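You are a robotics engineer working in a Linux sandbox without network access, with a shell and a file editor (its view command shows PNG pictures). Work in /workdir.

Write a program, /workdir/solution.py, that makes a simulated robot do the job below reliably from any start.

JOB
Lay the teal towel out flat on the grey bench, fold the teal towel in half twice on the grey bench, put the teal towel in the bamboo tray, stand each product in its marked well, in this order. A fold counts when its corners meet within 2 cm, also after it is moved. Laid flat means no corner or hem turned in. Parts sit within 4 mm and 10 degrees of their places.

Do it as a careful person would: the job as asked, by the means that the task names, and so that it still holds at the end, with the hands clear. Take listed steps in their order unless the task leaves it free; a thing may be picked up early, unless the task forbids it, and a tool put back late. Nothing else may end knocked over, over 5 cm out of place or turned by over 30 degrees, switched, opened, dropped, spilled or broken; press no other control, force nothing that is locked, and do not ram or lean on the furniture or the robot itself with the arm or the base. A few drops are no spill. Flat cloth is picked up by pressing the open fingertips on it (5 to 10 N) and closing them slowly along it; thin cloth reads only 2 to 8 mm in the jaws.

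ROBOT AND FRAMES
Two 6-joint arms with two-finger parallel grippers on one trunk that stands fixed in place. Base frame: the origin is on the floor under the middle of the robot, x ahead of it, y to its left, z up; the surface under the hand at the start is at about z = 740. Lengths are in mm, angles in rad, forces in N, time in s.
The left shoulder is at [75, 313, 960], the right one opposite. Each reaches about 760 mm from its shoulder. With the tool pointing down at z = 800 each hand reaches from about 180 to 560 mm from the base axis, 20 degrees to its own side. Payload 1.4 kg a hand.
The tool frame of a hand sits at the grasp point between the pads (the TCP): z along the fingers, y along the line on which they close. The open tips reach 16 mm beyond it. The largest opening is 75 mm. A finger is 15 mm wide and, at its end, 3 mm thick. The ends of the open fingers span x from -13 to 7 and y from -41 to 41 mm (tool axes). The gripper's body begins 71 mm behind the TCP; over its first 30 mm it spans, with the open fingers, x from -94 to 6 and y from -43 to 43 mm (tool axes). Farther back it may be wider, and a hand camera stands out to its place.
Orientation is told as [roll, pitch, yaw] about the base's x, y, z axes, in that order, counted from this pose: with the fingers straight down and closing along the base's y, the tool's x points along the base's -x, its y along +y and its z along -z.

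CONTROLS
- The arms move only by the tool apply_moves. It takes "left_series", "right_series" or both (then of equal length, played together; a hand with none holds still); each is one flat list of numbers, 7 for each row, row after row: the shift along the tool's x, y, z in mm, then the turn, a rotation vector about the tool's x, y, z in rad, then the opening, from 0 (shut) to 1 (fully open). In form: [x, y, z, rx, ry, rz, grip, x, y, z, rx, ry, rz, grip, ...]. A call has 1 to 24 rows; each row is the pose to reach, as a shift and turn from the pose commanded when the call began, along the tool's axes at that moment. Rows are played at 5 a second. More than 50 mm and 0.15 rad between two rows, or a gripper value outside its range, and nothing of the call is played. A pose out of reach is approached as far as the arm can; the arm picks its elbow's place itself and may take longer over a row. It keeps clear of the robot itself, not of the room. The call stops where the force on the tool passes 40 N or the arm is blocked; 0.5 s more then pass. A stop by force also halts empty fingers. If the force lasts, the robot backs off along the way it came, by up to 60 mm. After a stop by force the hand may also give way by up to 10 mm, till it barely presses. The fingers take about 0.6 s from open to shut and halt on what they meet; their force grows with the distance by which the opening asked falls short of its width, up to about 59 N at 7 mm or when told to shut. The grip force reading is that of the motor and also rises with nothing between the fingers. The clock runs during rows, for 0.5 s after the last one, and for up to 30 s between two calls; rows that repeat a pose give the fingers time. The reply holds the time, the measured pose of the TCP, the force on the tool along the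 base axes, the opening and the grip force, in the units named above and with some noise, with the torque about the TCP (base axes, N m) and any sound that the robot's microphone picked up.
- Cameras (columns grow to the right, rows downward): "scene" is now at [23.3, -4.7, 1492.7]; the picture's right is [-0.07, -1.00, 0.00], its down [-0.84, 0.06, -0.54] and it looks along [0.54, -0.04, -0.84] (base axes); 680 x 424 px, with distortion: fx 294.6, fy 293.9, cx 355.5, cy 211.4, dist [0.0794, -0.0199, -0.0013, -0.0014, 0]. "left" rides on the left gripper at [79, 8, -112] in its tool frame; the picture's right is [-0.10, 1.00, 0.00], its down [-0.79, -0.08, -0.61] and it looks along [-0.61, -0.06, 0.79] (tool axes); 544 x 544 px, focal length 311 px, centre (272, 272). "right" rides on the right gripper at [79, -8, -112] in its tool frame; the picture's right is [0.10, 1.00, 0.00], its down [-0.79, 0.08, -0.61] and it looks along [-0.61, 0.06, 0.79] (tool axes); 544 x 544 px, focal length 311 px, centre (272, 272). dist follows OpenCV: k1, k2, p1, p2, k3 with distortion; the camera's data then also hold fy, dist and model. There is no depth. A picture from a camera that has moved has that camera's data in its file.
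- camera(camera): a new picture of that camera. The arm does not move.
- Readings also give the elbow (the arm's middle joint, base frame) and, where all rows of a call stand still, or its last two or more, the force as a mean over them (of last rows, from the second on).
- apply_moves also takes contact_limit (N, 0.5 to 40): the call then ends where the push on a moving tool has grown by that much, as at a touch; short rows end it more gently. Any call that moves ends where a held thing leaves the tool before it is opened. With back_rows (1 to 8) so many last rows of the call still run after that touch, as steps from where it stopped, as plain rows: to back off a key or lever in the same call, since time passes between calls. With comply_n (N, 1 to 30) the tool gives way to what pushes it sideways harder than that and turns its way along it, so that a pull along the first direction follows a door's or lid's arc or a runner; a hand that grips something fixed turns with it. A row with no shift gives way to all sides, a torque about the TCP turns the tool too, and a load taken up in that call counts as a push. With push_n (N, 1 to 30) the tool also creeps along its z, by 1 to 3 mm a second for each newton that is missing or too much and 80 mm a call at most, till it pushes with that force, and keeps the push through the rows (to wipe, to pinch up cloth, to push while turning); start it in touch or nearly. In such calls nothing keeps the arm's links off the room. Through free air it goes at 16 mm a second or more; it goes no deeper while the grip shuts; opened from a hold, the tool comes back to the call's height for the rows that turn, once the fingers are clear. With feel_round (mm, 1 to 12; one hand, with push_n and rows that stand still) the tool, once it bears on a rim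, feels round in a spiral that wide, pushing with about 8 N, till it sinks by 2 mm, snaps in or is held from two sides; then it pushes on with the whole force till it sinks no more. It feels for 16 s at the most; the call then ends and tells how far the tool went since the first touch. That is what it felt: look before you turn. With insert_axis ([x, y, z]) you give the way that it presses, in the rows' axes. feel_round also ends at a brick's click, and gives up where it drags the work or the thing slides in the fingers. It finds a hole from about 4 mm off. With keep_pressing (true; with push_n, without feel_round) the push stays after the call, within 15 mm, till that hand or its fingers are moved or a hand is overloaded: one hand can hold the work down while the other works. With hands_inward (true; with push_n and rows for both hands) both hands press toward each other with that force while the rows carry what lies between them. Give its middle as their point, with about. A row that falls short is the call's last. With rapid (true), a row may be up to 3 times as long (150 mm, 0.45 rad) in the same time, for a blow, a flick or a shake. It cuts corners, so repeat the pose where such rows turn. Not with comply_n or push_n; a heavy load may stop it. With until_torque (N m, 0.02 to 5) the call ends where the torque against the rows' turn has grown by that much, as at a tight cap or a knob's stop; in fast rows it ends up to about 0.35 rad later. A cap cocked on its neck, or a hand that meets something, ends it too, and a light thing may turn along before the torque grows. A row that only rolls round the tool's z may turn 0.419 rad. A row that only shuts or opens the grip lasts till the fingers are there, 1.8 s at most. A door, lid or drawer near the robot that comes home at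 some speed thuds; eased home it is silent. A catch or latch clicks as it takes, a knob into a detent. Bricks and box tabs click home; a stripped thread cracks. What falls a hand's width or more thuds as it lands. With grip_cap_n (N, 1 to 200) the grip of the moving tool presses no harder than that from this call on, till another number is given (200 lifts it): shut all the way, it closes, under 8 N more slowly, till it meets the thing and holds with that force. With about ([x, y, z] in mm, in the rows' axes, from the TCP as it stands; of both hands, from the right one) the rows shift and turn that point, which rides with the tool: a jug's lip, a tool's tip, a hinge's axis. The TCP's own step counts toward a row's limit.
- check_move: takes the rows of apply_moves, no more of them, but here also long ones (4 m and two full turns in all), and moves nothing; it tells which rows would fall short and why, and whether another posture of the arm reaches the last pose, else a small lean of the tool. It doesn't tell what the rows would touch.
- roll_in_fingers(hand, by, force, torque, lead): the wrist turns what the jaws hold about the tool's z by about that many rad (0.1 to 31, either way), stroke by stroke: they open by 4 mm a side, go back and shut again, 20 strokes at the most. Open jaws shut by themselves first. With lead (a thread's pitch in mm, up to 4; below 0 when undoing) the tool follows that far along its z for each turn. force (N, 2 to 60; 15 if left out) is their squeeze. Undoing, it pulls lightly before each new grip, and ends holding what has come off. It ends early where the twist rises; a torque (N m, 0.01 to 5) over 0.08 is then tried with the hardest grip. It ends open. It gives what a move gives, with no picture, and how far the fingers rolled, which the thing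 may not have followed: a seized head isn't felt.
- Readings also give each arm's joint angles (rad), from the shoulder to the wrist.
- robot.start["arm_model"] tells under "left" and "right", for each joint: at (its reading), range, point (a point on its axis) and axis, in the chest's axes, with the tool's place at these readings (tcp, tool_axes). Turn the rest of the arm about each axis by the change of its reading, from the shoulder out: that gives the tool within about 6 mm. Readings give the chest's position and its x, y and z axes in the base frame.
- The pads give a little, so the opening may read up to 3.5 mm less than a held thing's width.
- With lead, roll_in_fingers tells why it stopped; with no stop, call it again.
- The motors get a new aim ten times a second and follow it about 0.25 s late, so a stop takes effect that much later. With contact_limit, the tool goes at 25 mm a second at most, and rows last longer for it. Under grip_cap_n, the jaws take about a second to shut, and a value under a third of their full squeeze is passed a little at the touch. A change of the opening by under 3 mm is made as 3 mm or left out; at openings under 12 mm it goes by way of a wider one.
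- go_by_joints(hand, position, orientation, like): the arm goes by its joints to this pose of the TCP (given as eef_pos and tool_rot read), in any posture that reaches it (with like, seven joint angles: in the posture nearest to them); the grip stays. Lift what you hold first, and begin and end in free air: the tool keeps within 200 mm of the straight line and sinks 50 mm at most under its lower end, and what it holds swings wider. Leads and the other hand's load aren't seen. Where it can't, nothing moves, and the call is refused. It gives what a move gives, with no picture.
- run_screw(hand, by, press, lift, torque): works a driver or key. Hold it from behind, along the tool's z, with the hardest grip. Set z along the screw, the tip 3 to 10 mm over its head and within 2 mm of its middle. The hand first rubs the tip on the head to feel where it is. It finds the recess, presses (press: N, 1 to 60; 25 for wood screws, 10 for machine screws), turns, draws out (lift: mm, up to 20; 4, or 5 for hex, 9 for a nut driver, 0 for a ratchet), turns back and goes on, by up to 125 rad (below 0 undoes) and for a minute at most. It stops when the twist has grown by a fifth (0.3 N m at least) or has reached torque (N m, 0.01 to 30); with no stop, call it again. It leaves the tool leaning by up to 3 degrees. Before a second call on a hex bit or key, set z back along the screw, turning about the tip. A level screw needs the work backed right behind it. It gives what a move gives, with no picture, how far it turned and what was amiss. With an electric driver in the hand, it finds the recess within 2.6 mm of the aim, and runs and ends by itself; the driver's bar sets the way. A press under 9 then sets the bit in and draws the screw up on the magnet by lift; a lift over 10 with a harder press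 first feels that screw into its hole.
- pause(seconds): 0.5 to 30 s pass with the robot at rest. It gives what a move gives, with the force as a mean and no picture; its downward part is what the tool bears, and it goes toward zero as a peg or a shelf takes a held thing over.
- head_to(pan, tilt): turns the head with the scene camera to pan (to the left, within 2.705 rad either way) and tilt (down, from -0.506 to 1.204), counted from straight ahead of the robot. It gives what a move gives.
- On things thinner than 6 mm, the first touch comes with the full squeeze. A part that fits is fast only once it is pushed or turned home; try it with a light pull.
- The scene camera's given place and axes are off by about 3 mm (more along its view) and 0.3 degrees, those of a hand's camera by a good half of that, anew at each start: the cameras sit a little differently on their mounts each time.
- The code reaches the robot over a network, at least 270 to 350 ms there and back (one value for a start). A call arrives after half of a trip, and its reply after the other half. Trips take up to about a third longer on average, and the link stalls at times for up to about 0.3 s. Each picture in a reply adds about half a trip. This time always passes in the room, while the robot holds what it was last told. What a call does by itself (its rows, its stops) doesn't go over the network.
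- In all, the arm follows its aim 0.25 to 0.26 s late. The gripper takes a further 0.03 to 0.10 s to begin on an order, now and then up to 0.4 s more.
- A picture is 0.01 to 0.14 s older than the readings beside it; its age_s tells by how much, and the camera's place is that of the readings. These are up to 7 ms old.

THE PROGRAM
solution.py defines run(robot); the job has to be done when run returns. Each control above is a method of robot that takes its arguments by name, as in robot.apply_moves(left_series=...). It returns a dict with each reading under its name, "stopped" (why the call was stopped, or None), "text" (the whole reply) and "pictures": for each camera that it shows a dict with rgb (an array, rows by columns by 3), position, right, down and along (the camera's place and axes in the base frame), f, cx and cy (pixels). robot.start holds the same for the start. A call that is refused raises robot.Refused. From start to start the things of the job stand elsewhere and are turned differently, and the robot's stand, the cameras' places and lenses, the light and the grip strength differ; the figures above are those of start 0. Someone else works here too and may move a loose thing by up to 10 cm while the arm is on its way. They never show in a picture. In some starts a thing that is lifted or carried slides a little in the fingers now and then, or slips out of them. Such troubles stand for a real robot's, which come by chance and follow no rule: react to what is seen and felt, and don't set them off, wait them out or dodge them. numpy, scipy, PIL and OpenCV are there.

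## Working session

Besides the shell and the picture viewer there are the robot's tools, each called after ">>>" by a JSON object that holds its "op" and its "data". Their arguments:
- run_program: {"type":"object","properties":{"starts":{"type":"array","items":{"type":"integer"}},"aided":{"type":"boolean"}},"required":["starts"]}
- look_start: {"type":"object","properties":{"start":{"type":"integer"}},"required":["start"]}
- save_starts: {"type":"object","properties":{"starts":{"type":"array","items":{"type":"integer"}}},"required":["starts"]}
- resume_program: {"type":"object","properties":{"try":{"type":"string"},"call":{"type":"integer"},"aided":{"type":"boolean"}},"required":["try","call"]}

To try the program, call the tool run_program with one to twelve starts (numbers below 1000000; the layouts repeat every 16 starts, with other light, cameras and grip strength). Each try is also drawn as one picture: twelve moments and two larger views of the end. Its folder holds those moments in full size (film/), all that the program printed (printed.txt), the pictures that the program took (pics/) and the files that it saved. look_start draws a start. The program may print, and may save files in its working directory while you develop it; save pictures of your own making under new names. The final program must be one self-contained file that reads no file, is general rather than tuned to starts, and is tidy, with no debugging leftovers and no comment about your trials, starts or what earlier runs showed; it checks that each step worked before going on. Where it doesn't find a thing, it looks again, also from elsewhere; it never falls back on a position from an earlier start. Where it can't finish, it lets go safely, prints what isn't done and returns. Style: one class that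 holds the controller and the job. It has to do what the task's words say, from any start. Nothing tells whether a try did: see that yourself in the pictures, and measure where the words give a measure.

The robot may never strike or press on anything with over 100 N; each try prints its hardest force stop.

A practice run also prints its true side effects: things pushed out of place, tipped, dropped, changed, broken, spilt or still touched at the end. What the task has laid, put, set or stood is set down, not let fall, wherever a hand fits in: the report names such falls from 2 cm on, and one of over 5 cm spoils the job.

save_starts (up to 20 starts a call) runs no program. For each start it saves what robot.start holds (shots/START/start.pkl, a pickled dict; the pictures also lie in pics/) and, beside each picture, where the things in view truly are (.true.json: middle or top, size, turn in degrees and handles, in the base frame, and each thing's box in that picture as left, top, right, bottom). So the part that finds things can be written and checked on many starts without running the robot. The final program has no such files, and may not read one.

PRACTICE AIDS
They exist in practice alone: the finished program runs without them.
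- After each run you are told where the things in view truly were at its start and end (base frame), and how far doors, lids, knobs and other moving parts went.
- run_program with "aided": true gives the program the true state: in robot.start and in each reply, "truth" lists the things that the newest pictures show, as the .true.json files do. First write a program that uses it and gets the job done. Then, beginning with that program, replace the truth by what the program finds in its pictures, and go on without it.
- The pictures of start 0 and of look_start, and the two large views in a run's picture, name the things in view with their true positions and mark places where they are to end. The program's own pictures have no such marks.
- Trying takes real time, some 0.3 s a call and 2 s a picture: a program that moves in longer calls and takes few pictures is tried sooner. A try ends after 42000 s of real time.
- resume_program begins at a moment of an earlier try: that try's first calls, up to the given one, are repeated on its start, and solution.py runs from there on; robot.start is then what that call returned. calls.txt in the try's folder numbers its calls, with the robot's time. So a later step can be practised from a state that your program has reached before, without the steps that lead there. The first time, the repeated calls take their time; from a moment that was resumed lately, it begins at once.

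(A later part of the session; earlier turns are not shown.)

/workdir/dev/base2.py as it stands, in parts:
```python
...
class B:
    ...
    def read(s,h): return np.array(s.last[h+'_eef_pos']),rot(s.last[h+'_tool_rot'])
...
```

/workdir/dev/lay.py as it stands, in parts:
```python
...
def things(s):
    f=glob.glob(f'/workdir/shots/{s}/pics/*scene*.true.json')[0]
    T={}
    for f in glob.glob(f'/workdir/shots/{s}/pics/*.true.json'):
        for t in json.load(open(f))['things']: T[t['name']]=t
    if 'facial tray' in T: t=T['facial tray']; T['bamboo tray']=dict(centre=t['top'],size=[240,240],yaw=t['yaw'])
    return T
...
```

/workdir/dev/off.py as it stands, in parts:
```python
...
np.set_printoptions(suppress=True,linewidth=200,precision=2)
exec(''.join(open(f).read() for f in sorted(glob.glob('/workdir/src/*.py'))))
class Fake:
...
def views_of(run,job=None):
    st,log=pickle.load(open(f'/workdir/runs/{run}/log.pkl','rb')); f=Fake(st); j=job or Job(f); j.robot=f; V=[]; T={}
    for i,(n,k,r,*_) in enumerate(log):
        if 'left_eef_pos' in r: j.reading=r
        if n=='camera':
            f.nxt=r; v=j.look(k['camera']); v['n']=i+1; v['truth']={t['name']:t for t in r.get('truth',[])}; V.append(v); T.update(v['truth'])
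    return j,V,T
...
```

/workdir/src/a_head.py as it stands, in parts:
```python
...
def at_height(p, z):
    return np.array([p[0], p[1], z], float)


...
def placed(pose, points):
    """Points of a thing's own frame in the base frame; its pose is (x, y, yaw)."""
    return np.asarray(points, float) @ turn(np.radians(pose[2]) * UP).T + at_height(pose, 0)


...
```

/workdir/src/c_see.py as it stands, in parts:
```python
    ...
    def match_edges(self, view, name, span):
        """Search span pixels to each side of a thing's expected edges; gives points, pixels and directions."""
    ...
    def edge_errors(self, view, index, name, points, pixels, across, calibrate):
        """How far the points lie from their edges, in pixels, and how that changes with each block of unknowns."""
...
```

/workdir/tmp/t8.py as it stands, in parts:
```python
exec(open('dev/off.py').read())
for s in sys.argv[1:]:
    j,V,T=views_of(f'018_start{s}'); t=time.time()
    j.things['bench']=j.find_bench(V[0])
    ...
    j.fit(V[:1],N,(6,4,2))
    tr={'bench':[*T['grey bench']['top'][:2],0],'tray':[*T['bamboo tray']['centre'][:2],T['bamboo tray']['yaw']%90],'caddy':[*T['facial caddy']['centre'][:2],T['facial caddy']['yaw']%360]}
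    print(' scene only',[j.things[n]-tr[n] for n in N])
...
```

View /workdir/tmp/a.png

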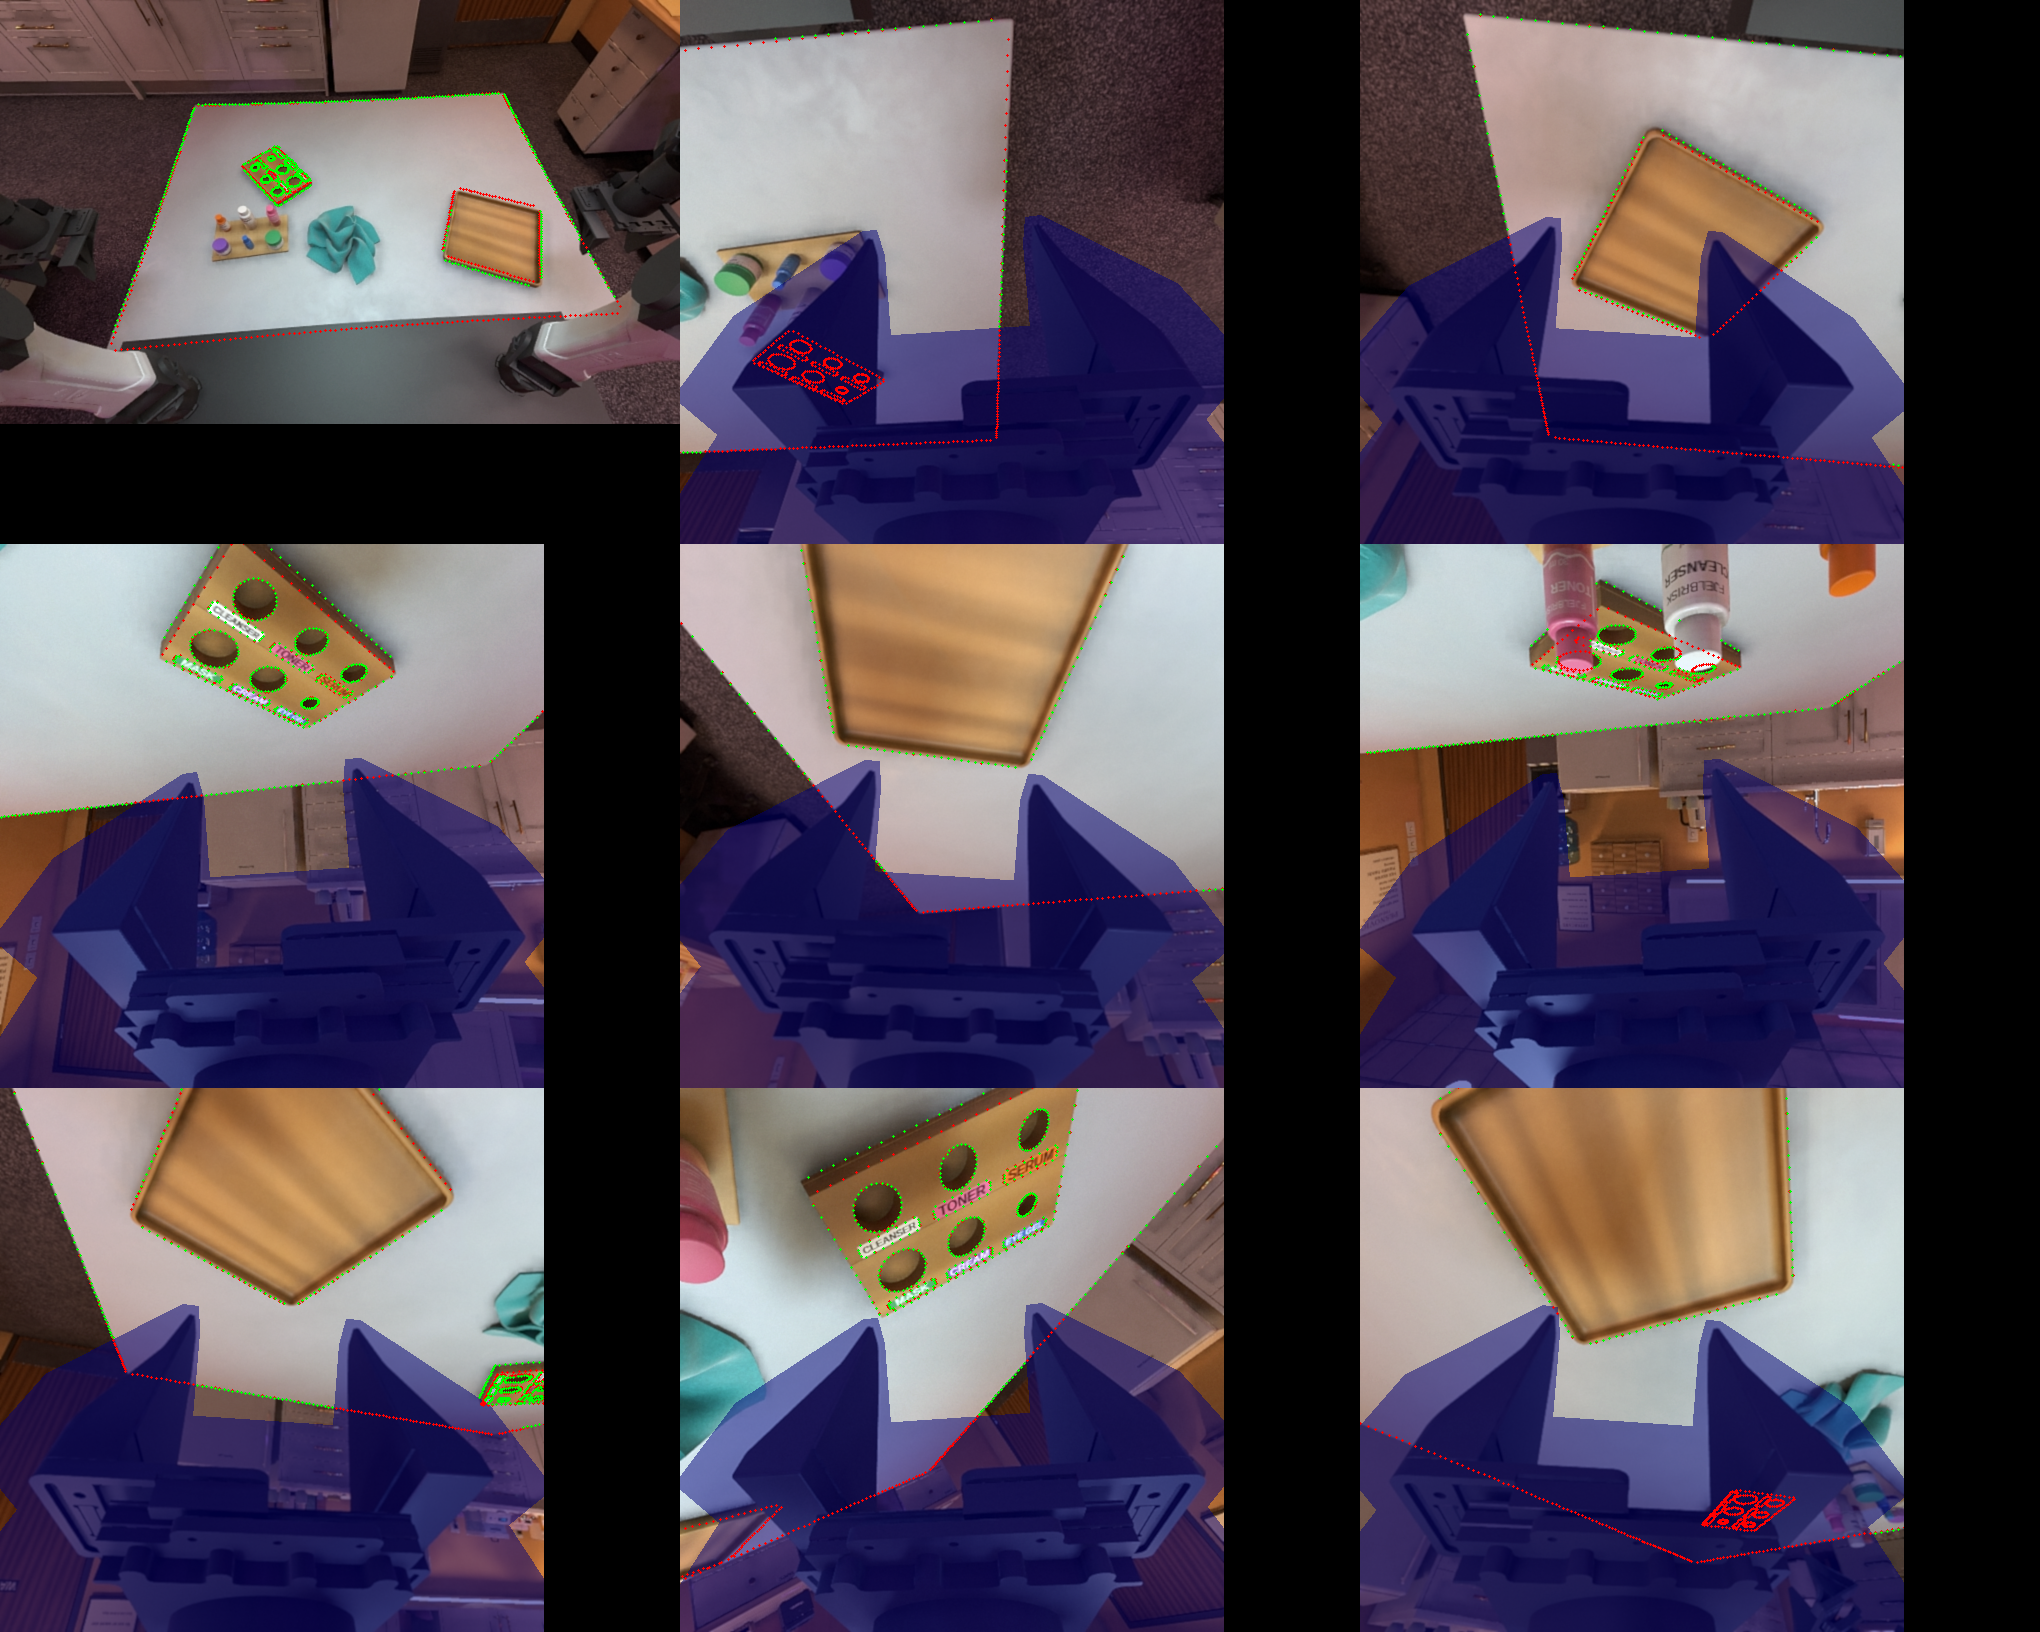

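```bash
cd /workdir; cat > tmp/t9.py <<'EOF'
src=open('dev/off.py').read().replace("exec(''.join(open(f).read() for f in sorted(glob.glob('/workdir/src/*.py'))))","exec(''.join(open(f).read() for f in sorted(glob.glob('/workdir/src/*.py'))).replace('[30, 30, 10]','TP').replace('[1.0] * 3 + [0.003] * 3','SP'))")
exec(src)
out={}
for s in sys.argv[1:]:
    j,V,T=views_of(f'018_start{s}'); V=V[:-1]
    tr={'bench':[*T['grey bench']['top'][:2],0],'tray':[*T['bamboo tray']['centre'][:2],T['bamboo tray']['yaw']%90],'caddy':[*T['facial caddy']['centre'][:2],T['facial caddy']['yaw']%360]}
    j.things={n:np.array(v,float) for n,v in tr.items()}; N=list(tr)
    TP=[1e-3]*3; SP=[1.0]*3+[.003]*3
    j.fit(V,N,(50,35,22,14,8,5),True); SP=[4.]*3+[.015]*3;  TP=[.01,.01,.02]
    c=j.fit(V,N,(8,5,3,2,2),True)
    print(s,[j.things[n]-tr[n] for n in N])
    for h in HANDS+('scene',):
        print(' ',h,np.degrees(j.offsets.get(h,0)),j.mounts[h][:3],np.degrees(j.mounts[h][3:]),[int(100*sum(c[i,n][0] for n in N)/max(1,sum(c[i,n][1] for n in N))) for i,v in enumerate(V) if v['camera']==h])
        if s in'0 3':print((np.array([v['slack'] for v in V if v['camera']==h])*[1,1,1,57,57,57]).T.round(1))
    # residual per edge group
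    for n in N:
        acc={}
        for v in V[1:]:
            P,px,ac,_=j.match_edges(v,n,4)
            if len(P)<5: continue
            e,rows=j.edge_errors(v,0,n,P,px,ac,False); g=rows[n][:,:2]; mm=-e/np.linalg.norm(g,axis=1)
            own=placed((0,0,-j.things[n][2]),P-at_height(j.things[n],0)); a=(np.round((np.degrees(np.arctan2(g[:,1],g[:,0]))-j.things[n][2])/90)%4).astype(int)
            outer=(abs(own[:,0])>99)|(abs(own[:,1])>64)
            for k in np.where(outer&(np.linalg.norm(g,axis=1)>.3))[0]: acc.setdefault((int(a[k]),int(round(P[k,2]))),[]).append(mm[k])
        print('  ',n,{k:round(float(np.median(v)),1) for k,v in sorted(acc.items()) if len(v)>10})
    out[s]=[(v['camera'],v.get('read'),v['given'],v['eye'],v['axes'],sum(c[i,n][0] for n in N)) for i,v in enumerate(V)]
pickle.dump(out,open('tmp/cal2.pkl','wb'))
EOF
python3 tmp/t9.py 0 3 7 10 11 13
```

```text
0 [array([ 0.  , -0.  ,  0.09]), array([ 0.  ,  0.  , -0.02]), array([-0.  , -0.  , -0.03])]
  left [ 0.04 -0.94  1.32 -1.41 -0.35 -1.57] [-0.17  0.35 -0.05] [0.02 0.02 0.01] [98, 91, 75, 91, 92, 90, 94, 92, 64, 100, 93]
[[ 2.4 -0.6 -1.1 -1.1  0.1 -0.8 -1.4 -0.6 -2.4  1.8  2.3]
 [-1.2  1.9  2.4 -0.4  1.6  0.   0.8 -1.  -1.2  0.  -3.1]
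 [-0.8  1.5  2.5 -0.7 -0.6  1.4  2.5  1.4 -0.7 -1.3 -4.7]
 [ 0.  -0.1 -0.   0.1 -0.   0.2 -0.2  0.   0.2  0.2 -0. ]
 [-0.4  0.3 -0.   0.1  0.2  0.2  0.3  0.3 -0.3 -0.6 -0.4]
 [ 0.2 -0.1 -0.3 -0.2  0.  -0.  -0.1 -0.1 -0.   0.2  0.3]]
  right [-0.73 -1.94  1.82 -2.6   0.2  -0.13] [-0.22 -0.21 -0.56] [ 0.03 -0.01 -0.  ] [61, 89, 86, 100, 91, 100, 94, 85, 85, 100, 90]
[[ 1.  -1.5  0.2 -3.2 -2.2 -3.  -3.6 -3.1  1.8  0.9 -1.4]
 [-1.1 -1.5 -0.7  0.1  1.2  0.7  0.5 -1.3  1.6  0.   4.5]
 [-4.2 -0.6 -0.6  4.5 -0.8 -2.8 -1.2  3.3 -0.5 -0.6  3. ]
 [-0.3  0.2  0.1  0.  -0.3  0.3  0.5  0.2 -0.  -0.5 -0.2]
 [-0.1  0.1  0.1 -0.2 -0.   0.  -0.3 -0.1 -0.4 -0.3 -0.1]
 [-0.2  0.1 -0.2 -0.1  0.3  0.4  0.1  0.  -0.1 -0.6  0.3]]
  scene 0.0 [-0.17 -0.35  0.97] [ 0.01 -0.   -0.01] [87]
[[ 5.9]
 [ 0.8]
 [-4.5]
 [-0.1]
 [-0.1]
 [ 0.3]]
   bench {(1, 740): 0.3, (2, 740): 0.0, (3, 740): 0.2}
   tray {(0, 740): -0.0, (0, 760): -0.0, (1, 760): 0.0, (2, 740): -3.7, (2, 760): -0.2, (3, 760): 0.0, (3, 762): 0.0}
   caddy {(0, 760): -0.7, (1, 740): -1.1, (2, 740): -0.2, (2, 760): 0.1, (3, 740): -0.0, (3, 760): 1.3}
3 [array([ 0.  , -0.  , -0.03]), array([0.  , 0.  , 0.03]), array([-0.  , -0.  ,  0.02])]
  left [ 1.08  2.55 -2.85  3.47  0.09 -3.53] [0.42 0.15 1.82] [ 0.03  0.02 -0.03] [22, 89, 90, 85, 86, 85, 88, 87, 19, 7, 88]
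[[ 0.4  3.3 -0.7  2.7  1.5  1.5  2.6  4.9  0.5 -0.8 -1.2]
 [ 0.5 -0.9  1.5 -2.5  0.3 -2.4  2.9 -3.   0.1  0.7  6.1]
 [-0.4  0.9 -3.1  2.8  0.  -0.5  1.2  2.4  0.6 -0.7 -3.4]
 [ 0.3 -0.  -0.4 -0.2 -0.3 -0.2 -0.1  0.1 -0.1  0.2  0.6]
 [ 0.1  0.2  0.3  0.3  0.2  0.5  0.1  0.5 -0.2  0.3 -0.5]
 [ 0.1  0.1  0.1 -0.  -0.1 -0.3 -0.1 -0.  -0.   0.   0.1]]
  right [ 0.1   0.97 -0.51  1.14  1.11 -0.12] [-0.06  0.03  0.06] [ 0.05 -0.01 -0.01] [57, 82, 90, 98, 100, 86, 82, 80, 40, 85, 100]
[[ 1.1  0.2 -0.   1.6  0.6  1.  -0.2 -0.1  1.3  2.3 -1.4]
 [-0.4  0.6  1.6 -0.1 -0.4 -0.3 -0.6  1.2 -0.4 -2.1  2.8]
 [-3.6  1.   1.1 -0.6  1.4  2.   2.2 -0.4  0.4 -2.1 -1.6]
 [ 0.7  0.  -0.2 -0.   0.   0.2  0.4  0.2 -0.2 -0.2 -0.6]
 [ 0.2  0.1  0.1  0.  -0.2 -0.  -0.1  0.2 -0.3 -0.6 -0.2]
 [-0.  -0.2  0.2 -0.3 -0.  -0.   0.1  0.2 -0.2  0.1 -0.1]]
  scene 0.0 [-0.54 -0.04  1.  ] [-0.01  0.01  0.  ] [89]
[[ 4.5]
 [ 3.6]
 [-5.6]
 [-0.2]
 [ 0.4]
 [-0.2]]
   bench {(2, 740): 0.0, (3, 740): 2.3}
   tray {(0, 760): 0.0, (1, 740): -0.0, (1, 760): 0.0, (2, 740): -0.0, (2, 760): -0.0, (3, 760): -0.0, (3, 762): -3.2}
   caddy {(0, 740): 0.0, (0, 760): 0.0, (1, 760): -1.0, (2, 760): -0.3, (3, 740): 0.1, (3, 760): 1.3}
7 [array([-0.  , -0.  , -0.02]), array([0.  , 0.  , 0.02]), array([-0.  , -0.  ,  0.02])]
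  left [ 0.65 -3.1   4.16 -5.31 -1.81 -0.75] [ 0.33  0.65 -1.19] [-0.05  0.01 -0.01] [98, 87, 86, 87, 81, 87, 87, 89, 44, 100, 68]
  right [ 0.08 -0.67  0.73 -0.81 -0.44 -2.09] [-0.27  0.25  0.36] [ 0.02 -0.02 -0.02] [65, 89, 87, 79, 90, 97, 66, 75, 26, 95, 100]
  scene 0.0 [-0.31  0.01  0.59] [-0.01 -0.   -0.  ] [89]
   bench {(1, 740): 0.2, (2, 740): 0.0, (3, 740): 0.0}
   tray {(0, 740): -0.0, (0, 760): 0.0, (1, 740): -1.7, (1, 760): -0.1, (2, 760): -1.9, (3, 760): -0.0, (3, 762): -0.1}
   caddy {(0, 740): -0.0, (0, 760): 0.1, (1, 760): -1.1, (2, 760): -0.6, (3, 740): 0.1}
10 [array([ 0.  , -0.  , -0.01]), array([-0.  ,  0.  , -0.01]), array([-0.  ,  0.  ,  0.03])]
  left [ 0.45  1.1  -1.37  2.89 -0.82  1.97] [0.49 0.12 0.74] [ 0.04 -0.02 -0.02] [0, 86, 87, 81, 84, 88, 90, 85, 56, 10, 86]
  right [-0.7  -0.18 -0.2   0.17  1.5  -1.24] [-0.18 -0.08 -0.09] [ 0.02  0.   -0.  ] [47, 82, 85, 98, 95, 85, 79, 86, 26, 91, 88]
  scene 0.0 [-0.25 -0.05  1.18] [-0.01  0.01 -0.  ] [89]
   bench {(2, 740): 0.1, (3, 740): 3.3}
   tray {(0, 740): -0.3, (0, 760): -0.0, (0, 762): -0.4, (1, 740): -0.1, (1, 760): 0.0, (2, 740): -0.0, (2, 760): -0.0, (3, 760): -0.0, (3, 762): -0.3}
   caddy {(0, 740): -0.9, (0, 760): -0.5, (1, 760): -1.3, (2, 740): -0.3, (2, 760): 0.1, (3, 740): 0.0}
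11 [array([-0.  , -0.  , -0.09]), array([ 0.,  0., -0.]), array([-0.  ,  0.  ,  0.04])]
  left [-0.8  -1.85  1.74 -0.48  1.52  0.84] [-0.23 -0.27 -1.3 ] [-0.01  0.    0.02] [54, 89, 83, 89, 91, 90, 91, 92, 74, 47, 83]
  right [-0.67 -0.54  0.69 -1.25  1.39 -1.96] [-0.32  0.03  0.05] [-0.01 -0.02 -0.02] [64, 97, 86, 82, 72, 96, 73, 82, 96, 94, 94]
  scene 0.0 [ 0.15 -0.25  1.34] [-0.01  0.02 -0.  ] [88]
   bench {(1, 740): 0.0, (2, 740): 0.0, (3, 740): 0.5}
   tray {(0, 760): 0.0, (0, 762): 0.0, (1, 740): -0.1, (1, 760): -0.0, (2, 740): -0.0, (2, 760): 0.0, (3, 740): 0.0, (3, 760): -0.2}
   caddy {(0, 760): -0.5, (1, 740): -0.8, (1, 760): -0.3, (2, 740): -0.3, (3, 740): 0.1, (3, 760): 1.2}
13 [array([ 0.  , -0.  , -0.02]), array([ 0.  ,  0.  , -0.01]), array([-0.  , -0.  , -0.01])]
  left [-1.06  2.69 -3.83  4.93  2.87  2.55] [0.27 0.09 0.82] [0.05 0.01 0.02] [0, 91, 90, 91, 91, 91, 91, 92, 44, 23, 58]
  right [-0.3   0.13 -0.01  0.72  0.47  0.78] [-0.03  0.24  0.06] [0.02 0.01 0.01] [47, 86, 76, 79, 75, 87, 98, 86, 68, 98, 92]
  scene 0.0 [-0.12 -0.25  1.19] [-0.   -0.01  0.01] [85]
   bench {(1, 740): 0.3, (2, 740): 0.4, (3, 740): 3.2}
   tray {(0, 760): 0.0, (0, 762): -0.3, (1, 740): -0.1, (1, 760): -0.0, (2, 740): -0.1, (2, 760): -0.0, (3, 760): 0.0, (3, 762): -0.2}
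   caddy {(0, 760): -0.2, (1, 740): -1.4, (2, 740): -0.0, (2, 760): 0.0, (3, 760): 1.0}
```

```bash
cd /workdir; ls -la . src dev tmp runs | head -150; cat src/a_head.py
```

```text
.:
total 44
drwxr-xr-x  9 agent agent 4096 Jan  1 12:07 .
drwxr-xr-x 22 root  root  4096 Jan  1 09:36 ..
drwxr-xr-x  2 agent agent 4096 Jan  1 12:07 dev
drwxr-xr-x  2 agent agent 4096 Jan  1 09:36 pics
drwxr-xr-x 27 agent agent 4096 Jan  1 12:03 runs
drwxr-xr-x 18 agent agent 4096 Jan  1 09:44 shots
-rw-r--r--  1 agent agent 7902 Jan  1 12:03 solution.py
drwxr-xr-x  2 agent agent 4096 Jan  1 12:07 src
drwxr-xr-x  3 agent agent 4096 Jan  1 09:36 start0
drwxr-xr-x  2 agent agent 4096 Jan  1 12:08 tmp

dev:
total 80
drwxr-xr-x 2 agent agent 4096 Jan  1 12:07 .
drwxr-xr-x 9 agent agent 4096 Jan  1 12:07 ..
-rw-r--r-- 1 agent agent 4131 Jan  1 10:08 base.py
-rw-r--r-- 1 agent agent 6713 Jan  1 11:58 base2.py
-rw-r--r-- 1 agent agent 4648 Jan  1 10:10 caddy.py
-rw-r--r-- 1 agent agent 1238 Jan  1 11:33 e1.py
-rw-r--r-- 1 agent agent  751 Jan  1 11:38 e2.py
-rw-r--r-- 1 agent agent  463 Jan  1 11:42 e3.py
-rw-r--r-- 1 agent agent  447 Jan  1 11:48 e4.py
-rw-r--r-- 1 agent agent  845 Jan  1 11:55 e5.py
-rw-r--r-- 1 agent agent  841 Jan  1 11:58 e6.py
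-rw-r--r-- 1 agent agent 1189 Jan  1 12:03 e7.py
-rw-r--r-- 1 agent agent 1232 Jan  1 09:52 geo.py
-rw-r--r-- 1 agent agent 1771 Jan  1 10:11 kin.py
-rw-r--r-- 1 agent agent  568 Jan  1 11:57 lay.py
-rw-r--r-- 1 agent agent  997 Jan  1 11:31 mont.py
-rw-r--r-- 1 agent agent 1314 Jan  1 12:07 off.py

runs:
total 108
drwxr-xr-x 27 agent agent 4096 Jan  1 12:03 .
drwxr-xr-x  9 agent agent 4096 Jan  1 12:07 ..
drwxr-xr-x  3 agent agent 4096 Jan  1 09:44 002_start1
drwxr-xr-x  4 agent agent 4096 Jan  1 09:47 003_start0
drwxr-xr-x  4 agent agent 4096 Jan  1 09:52 004_start0
drwxr-xr-x  4 agent agent 4096 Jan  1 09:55 005_start0
drwxr-xr-x  4 agent agent 4096 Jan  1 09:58 006_start0
drwxr-xr-x  4 agent agent 4096 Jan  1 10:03 007_start0
drwxr-xr-x  4 agent agent 4096 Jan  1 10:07 008_start0
drwxr-xr-x  4 agent agent 4096 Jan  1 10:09 009_start0
drwxr-xr-x  4 agent agent 4096 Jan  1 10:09 009_start2
drwxr-xr-x  4 agent agent 4096 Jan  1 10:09 009_start4
drwxr-xr-x  4 agent agent 4096 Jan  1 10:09 009_start9
drwxr-xr-x  4 agent agent 4096 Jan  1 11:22 010_start0
drwxr-xr-x  4 agent agent 4096 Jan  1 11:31 011_start0
drwxr-xr-x  4 agent agent 4096 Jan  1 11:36 012_start0
drwxr-xr-x  4 agent agent 4096 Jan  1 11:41 013_start0
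drwxr-xr-x  4 agent agent 4096 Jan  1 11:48 014_start0
drwxr-xr-x  4 agent agent 4096 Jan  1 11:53 015_start0
drwxr-xr-x  4 agent agent 4096 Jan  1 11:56 016_start0
drwxr-xr-x  4 agent agent 4096 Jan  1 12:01 017_start0
drwxr-xr-x  4 agent agent 4096 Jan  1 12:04 018_start0
drwxr-xr-x  4 agent agent 4096 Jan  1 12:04 018_start10
drwxr-xr-x  4 agent agent 4096 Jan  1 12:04 018_start11
drwxr-xr-x  4 agent agent 4096 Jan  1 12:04 018_start13
drwxr-xr-x  4 agent agent 4096 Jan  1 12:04 018_start3
drwxr-xr-x  4 agent agent 4096 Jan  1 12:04 018_start7

src:
total 32
drwxr-xr-x 2 agent agent  4096 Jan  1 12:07 .
drwxr-xr-x 9 agent agent  4096 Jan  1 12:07 ..
-rw-r--r-- 1 agent agent  6381 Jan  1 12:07 a_head.py
-rw-r--r-- 1 agent agent   957 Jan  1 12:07 b_arm.py
-rw-r--r-- 1 agent agent 11436 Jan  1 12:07 c_see.py

tmp:
total 94028
drwxr-xr-x 2 agent agent     4096 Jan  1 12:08 .
drwxr-xr-x 9 agent agent     4096 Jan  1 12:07 ..
-rw-r--r-- 1 agent agent  3162342 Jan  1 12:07 a.png
-rw-r--r-- 1 agent agent  1226794 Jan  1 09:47 b.png
-rw-r--r-- 1 agent agent 84631663 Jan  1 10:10 cal.pkl
-rw-r--r-- 1 agent agent      734 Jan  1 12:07 cal0.pkl
-rw-r--r-- 1 agent agent      734 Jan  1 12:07 cal10.pkl
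-rw-r--r-- 1 agent agent      734 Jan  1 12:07 cal11.pkl
-rw-r--r-- 1 agent agent      734 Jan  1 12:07 cal13.pkl
-rw-r--r-- 1 agent agent    69500 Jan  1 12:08 cal2.pkl
-rw-r--r-- 1 agent agent      734 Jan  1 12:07 cal3.pkl
-rw-r--r-- 1 agent agent      734 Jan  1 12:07 cal7.pkl
-rw-r--r-- 1 agent agent  3584633 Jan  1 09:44 m0.png
-rw-r--r-- 1 agent agent  3525043 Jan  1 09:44 m1.png
-rw-r--r-- 1 agent agent     1424 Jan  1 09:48 t1.py
-rw-r--r-- 1 agent agent      782 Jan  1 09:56 t2.py
-rw-r--r-- 1 agent agent     1597 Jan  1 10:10 t3.py
-rw-r--r-- 1 agent agent     1928 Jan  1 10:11 t4.py
-rw-r--r-- 1 agent agent     1459 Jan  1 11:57 t5.py
-rw-r--r-- 1 agent agent     1505 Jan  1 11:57 t6.py
-rw-r--r-- 1 agent agent      903 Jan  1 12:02 t7.py
-rw-r--r-- 1 agent agent     1609 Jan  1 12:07 t8.py
-rw-r--r-- 1 agent agent     2032 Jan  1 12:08 t9.py
"""Lay the towel flat, fold it twice, put it in the tray and stand the products in the caddy.

Lengths are in mm and angles in degrees, unless a name or comment says otherwise. A pose is a pair
(position, rotation matrix) in the base frame. The job thinks in true poses: the arms' joint offsets
are measured with the cameras first, and every command and reading is corrected for them.
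"""
import cv2
import numpy as np
from scipy.spatial.transform import Rotation

HANDS = ("left", "right")
SIDE = {"left": 1, "right": -1}
UP = np.array([0.0, 0.0, 1.0])
TOOL_DOWN = np.diag([-1.0, 1.0, -1.0])
TIP = 16.0          # the fingertips reach this far beyond the TCP
OPEN = 75.0
BENCH = 740.0
CADDY_TOP = 760.0
WOOD = np.array([0.80, 0.56, 0.31])  # colours are relative to the bench's grey

# Each product's well in the caddy's frame (x, y, radius) and the colour of the well's label.
WELLS = {
    "cleanser": (-64, 37.6, 17.0, (1.12, 1.06, 1.00)),
    "toner": (0, 37.6, 15.0, (0.95, 0.42, 0.52)),
    "serum": (64, 37.6, 13.0, (0.95, 0.40, 0.12)),
    "mask": (-64, -24.9, 22.0, (0.35, 0.75, 0.45)),
    "cream": (0, -24.9, 19.0, (0.60, 0.37, 0.72)),
    "eye gel": (64, -24.9, 10.5, (0.30, 0.45, 0.75)),
}


# ------------------------------------------------------------------ geometry

def heading(angle):
    return np.array([np.cos(np.radians(angle)), np.sin(np.radians(angle)), 0.0])


def bearing(v):
    return np.degrees(np.arctan2(v[1], v[0]))


def unit(v):
    return v / np.maximum(np.linalg.norm(v, axis=-1, keepdims=True), 1e-9)


def at_height(p, z):
    return np.array([p[0], p[1], z], float)


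def turn(rotvec):
    return Rotation.from_rotvec(rotvec).as_matrix()


def facing(yaw=0.0, tilt=0.0, roll=0.0):
    """A tool orientation. With a positive tilt the fingers point towards yaw, away from the camera."""
    return Rotation.from_euler("ZYX", [yaw, -tilt, roll], degrees=True).as_matrix() @ TOOL_DOWN


def leaning(R, towards, angle):
    """R with the fingers swung by angle towards a bearing."""
    return turn(np.radians(angle) * heading(towards - 90)) @ R


def by_tips(p, R):
    """The pose that puts the middle of the fingertips at p."""
    return np.asarray(p, float) - TIP * R[:, 2], R


def arm_base(hand):
    return np.array([60.0, 300.0 * SIDE[hand], 960.0])


def arm_joints(hand, p, R):
    """A point on each joint's axis, the axes, and the angle that is left to the nearest joint limit."""
    base = arm_base(hand)
    wrist = p - 166.5 * R[:, 2] - 44.3 * R[:, 0]
    out = heading(bearing(wrist - base))
    across = np.cross(UP, out)
    pitch = np.arctan2(R[:, 2] @ out, R[2, 2]) % (2 * np.pi)
    link = out * np.sin(pitch) + UP * np.cos(pitch)
    shoulder, knuckle = base + 20 * out, wrist - 73.8 * link
    span = knuckle - shoulder
    bend = np.arccos(np.clip((span @ span - 264 ** 2 - 252.2 ** 2) / (2 * 264 * 252.2), -1, 1))
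    lift = np.arctan2(span @ out, span[2]) - np.arctan2(252.2 * np.sin(bend), 264 + 252.2 * np.cos(bend))
    elbow = shoulder + 264 * (out * np.sin(lift) + UP * np.cos(lift))
    normal = np.cross(across, link)
    roll = np.arctan2(R[:, 0] @ np.cross(R[:, 2], normal), R[:, 0] @ normal)
    spare = min(1.536 - abs(pitch - lift - bend - 0.24), 2.06 - abs(roll), 2.8 - bend,
                (510 - np.linalg.norm(span)) / 150)
    return (np.array([base, shoulder, elbow, knuckle, wrist, wrist]),
            np.array([UP, across, across, across, -normal, R[:, 2]]), np.degrees(spare))


def project(view, points):
    """Pixels of points; points behind the camera land far outside the picture."""
    x, y, z = np.moveaxis((np.asarray(points, float) - view["eye"]) @ view["axes"], -1, 0)
    x, y = (np.where(z > 10, v / np.maximum(z, 10), 9).clip(-2, 2) for v in (x, y))
    k1, k2, p1, p2 = view["dist"][:4]
    r = x * x + y * y
    s = 1 + k1 * r + k2 * r * np.minimum(r, 2.5)
    return np.stack([x * s + 2 * p1 * x * y + p2 * (r + 2 * x * x),
                     y * s + 2 * p2 * x * y + p1 * (r + 2 * y * y)], -1) * view["focal"] + view["centre"]


def sample(image, pixels, outside=0):
    """Image values at an array of pixels with two leading dimensions."""
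    return cv2.remap(image, pixels.astype("f4"), None, cv2.INTER_LINEAR, borderValue=(outside,) * 3)


def ground(x0, x1, y0, y1, z, step):
    """A level grid of points: its columns run along x and its rows along y."""
    x, y = np.meshgrid(np.arange(x0, x1, step), np.arange(y0, y1, step))
    return np.dstack([x, y, np.full(x.shape, z)]).astype(float)


def placed(pose, points):
    """Points of a thing's own frame in the base frame; its pose is (x, y, yaw)."""
    return np.asarray(points, float) @ turn(np.radians(pose[2]) * UP).T + at_height(pose, 0)


# ------------------------------------------------------------------ edge models
# An edge model is a list of (candidates, normal, contrast, coarse). Of the candidate points the one that lies
# outermost in a picture makes the edge; contrast weighs the colour step that is met going along the normal.

def box_edges(half, profile, contrast, spacing, margin, coarse=True, centre=(0, 0), sides=(0, 90, 180, 270)):
    edges = []
    for angle in sides:
        normal, along = heading(angle), heading(angle + 90)
        reach, length = abs(normal[:2] @ half), abs(along[:2] @ half) - margin
        for t in np.linspace(-length, length, max(3, int(2 * length / spacing))):
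            points = [at_height(centre, z) + (reach + out) * normal + t * along for out, z in profile]
            edges.append(((points * 3)[:3], normal, contrast, coarse))
    return edges


def caddy_edges():
    edges = box_edges((100, 65), [(0, BENCH), (0, CADDY_TOP)], (-0.6, 0, 1), 8, 6)
    for x, y, radius, colour in WELLS.values():
        for normal in map(heading, range(0, 360, 12)):
            edges.append(([(x, y, CADDY_TOP) + radius * normal] * 3, normal, (1, 0.7, 0.3), False))
        edges += box_edges((25.5, 6), [(0, CADDY_TOP)], unit(WOOD - colour), 6, 3, False, (x, label_row(y)))
    return edges


def label_row(well_y):
    return 12.5 if well_y > 0 else -56.5


EDGES = {name: [np.array(column) for column in zip(*edges)] for name, edges in {
    "bench": box_edges((425, 595), [(0, BENCH)], (-0.3, -0.3, -0.3), 12, 15),
    "tray": box_edges((120, 120), [(0, BENCH), (0, BENCH + 20), (-2, BENCH + 22)], (-0.6, 0, 1), 8, 16),
    "caddy": caddy_edges(),
}.items()}
```

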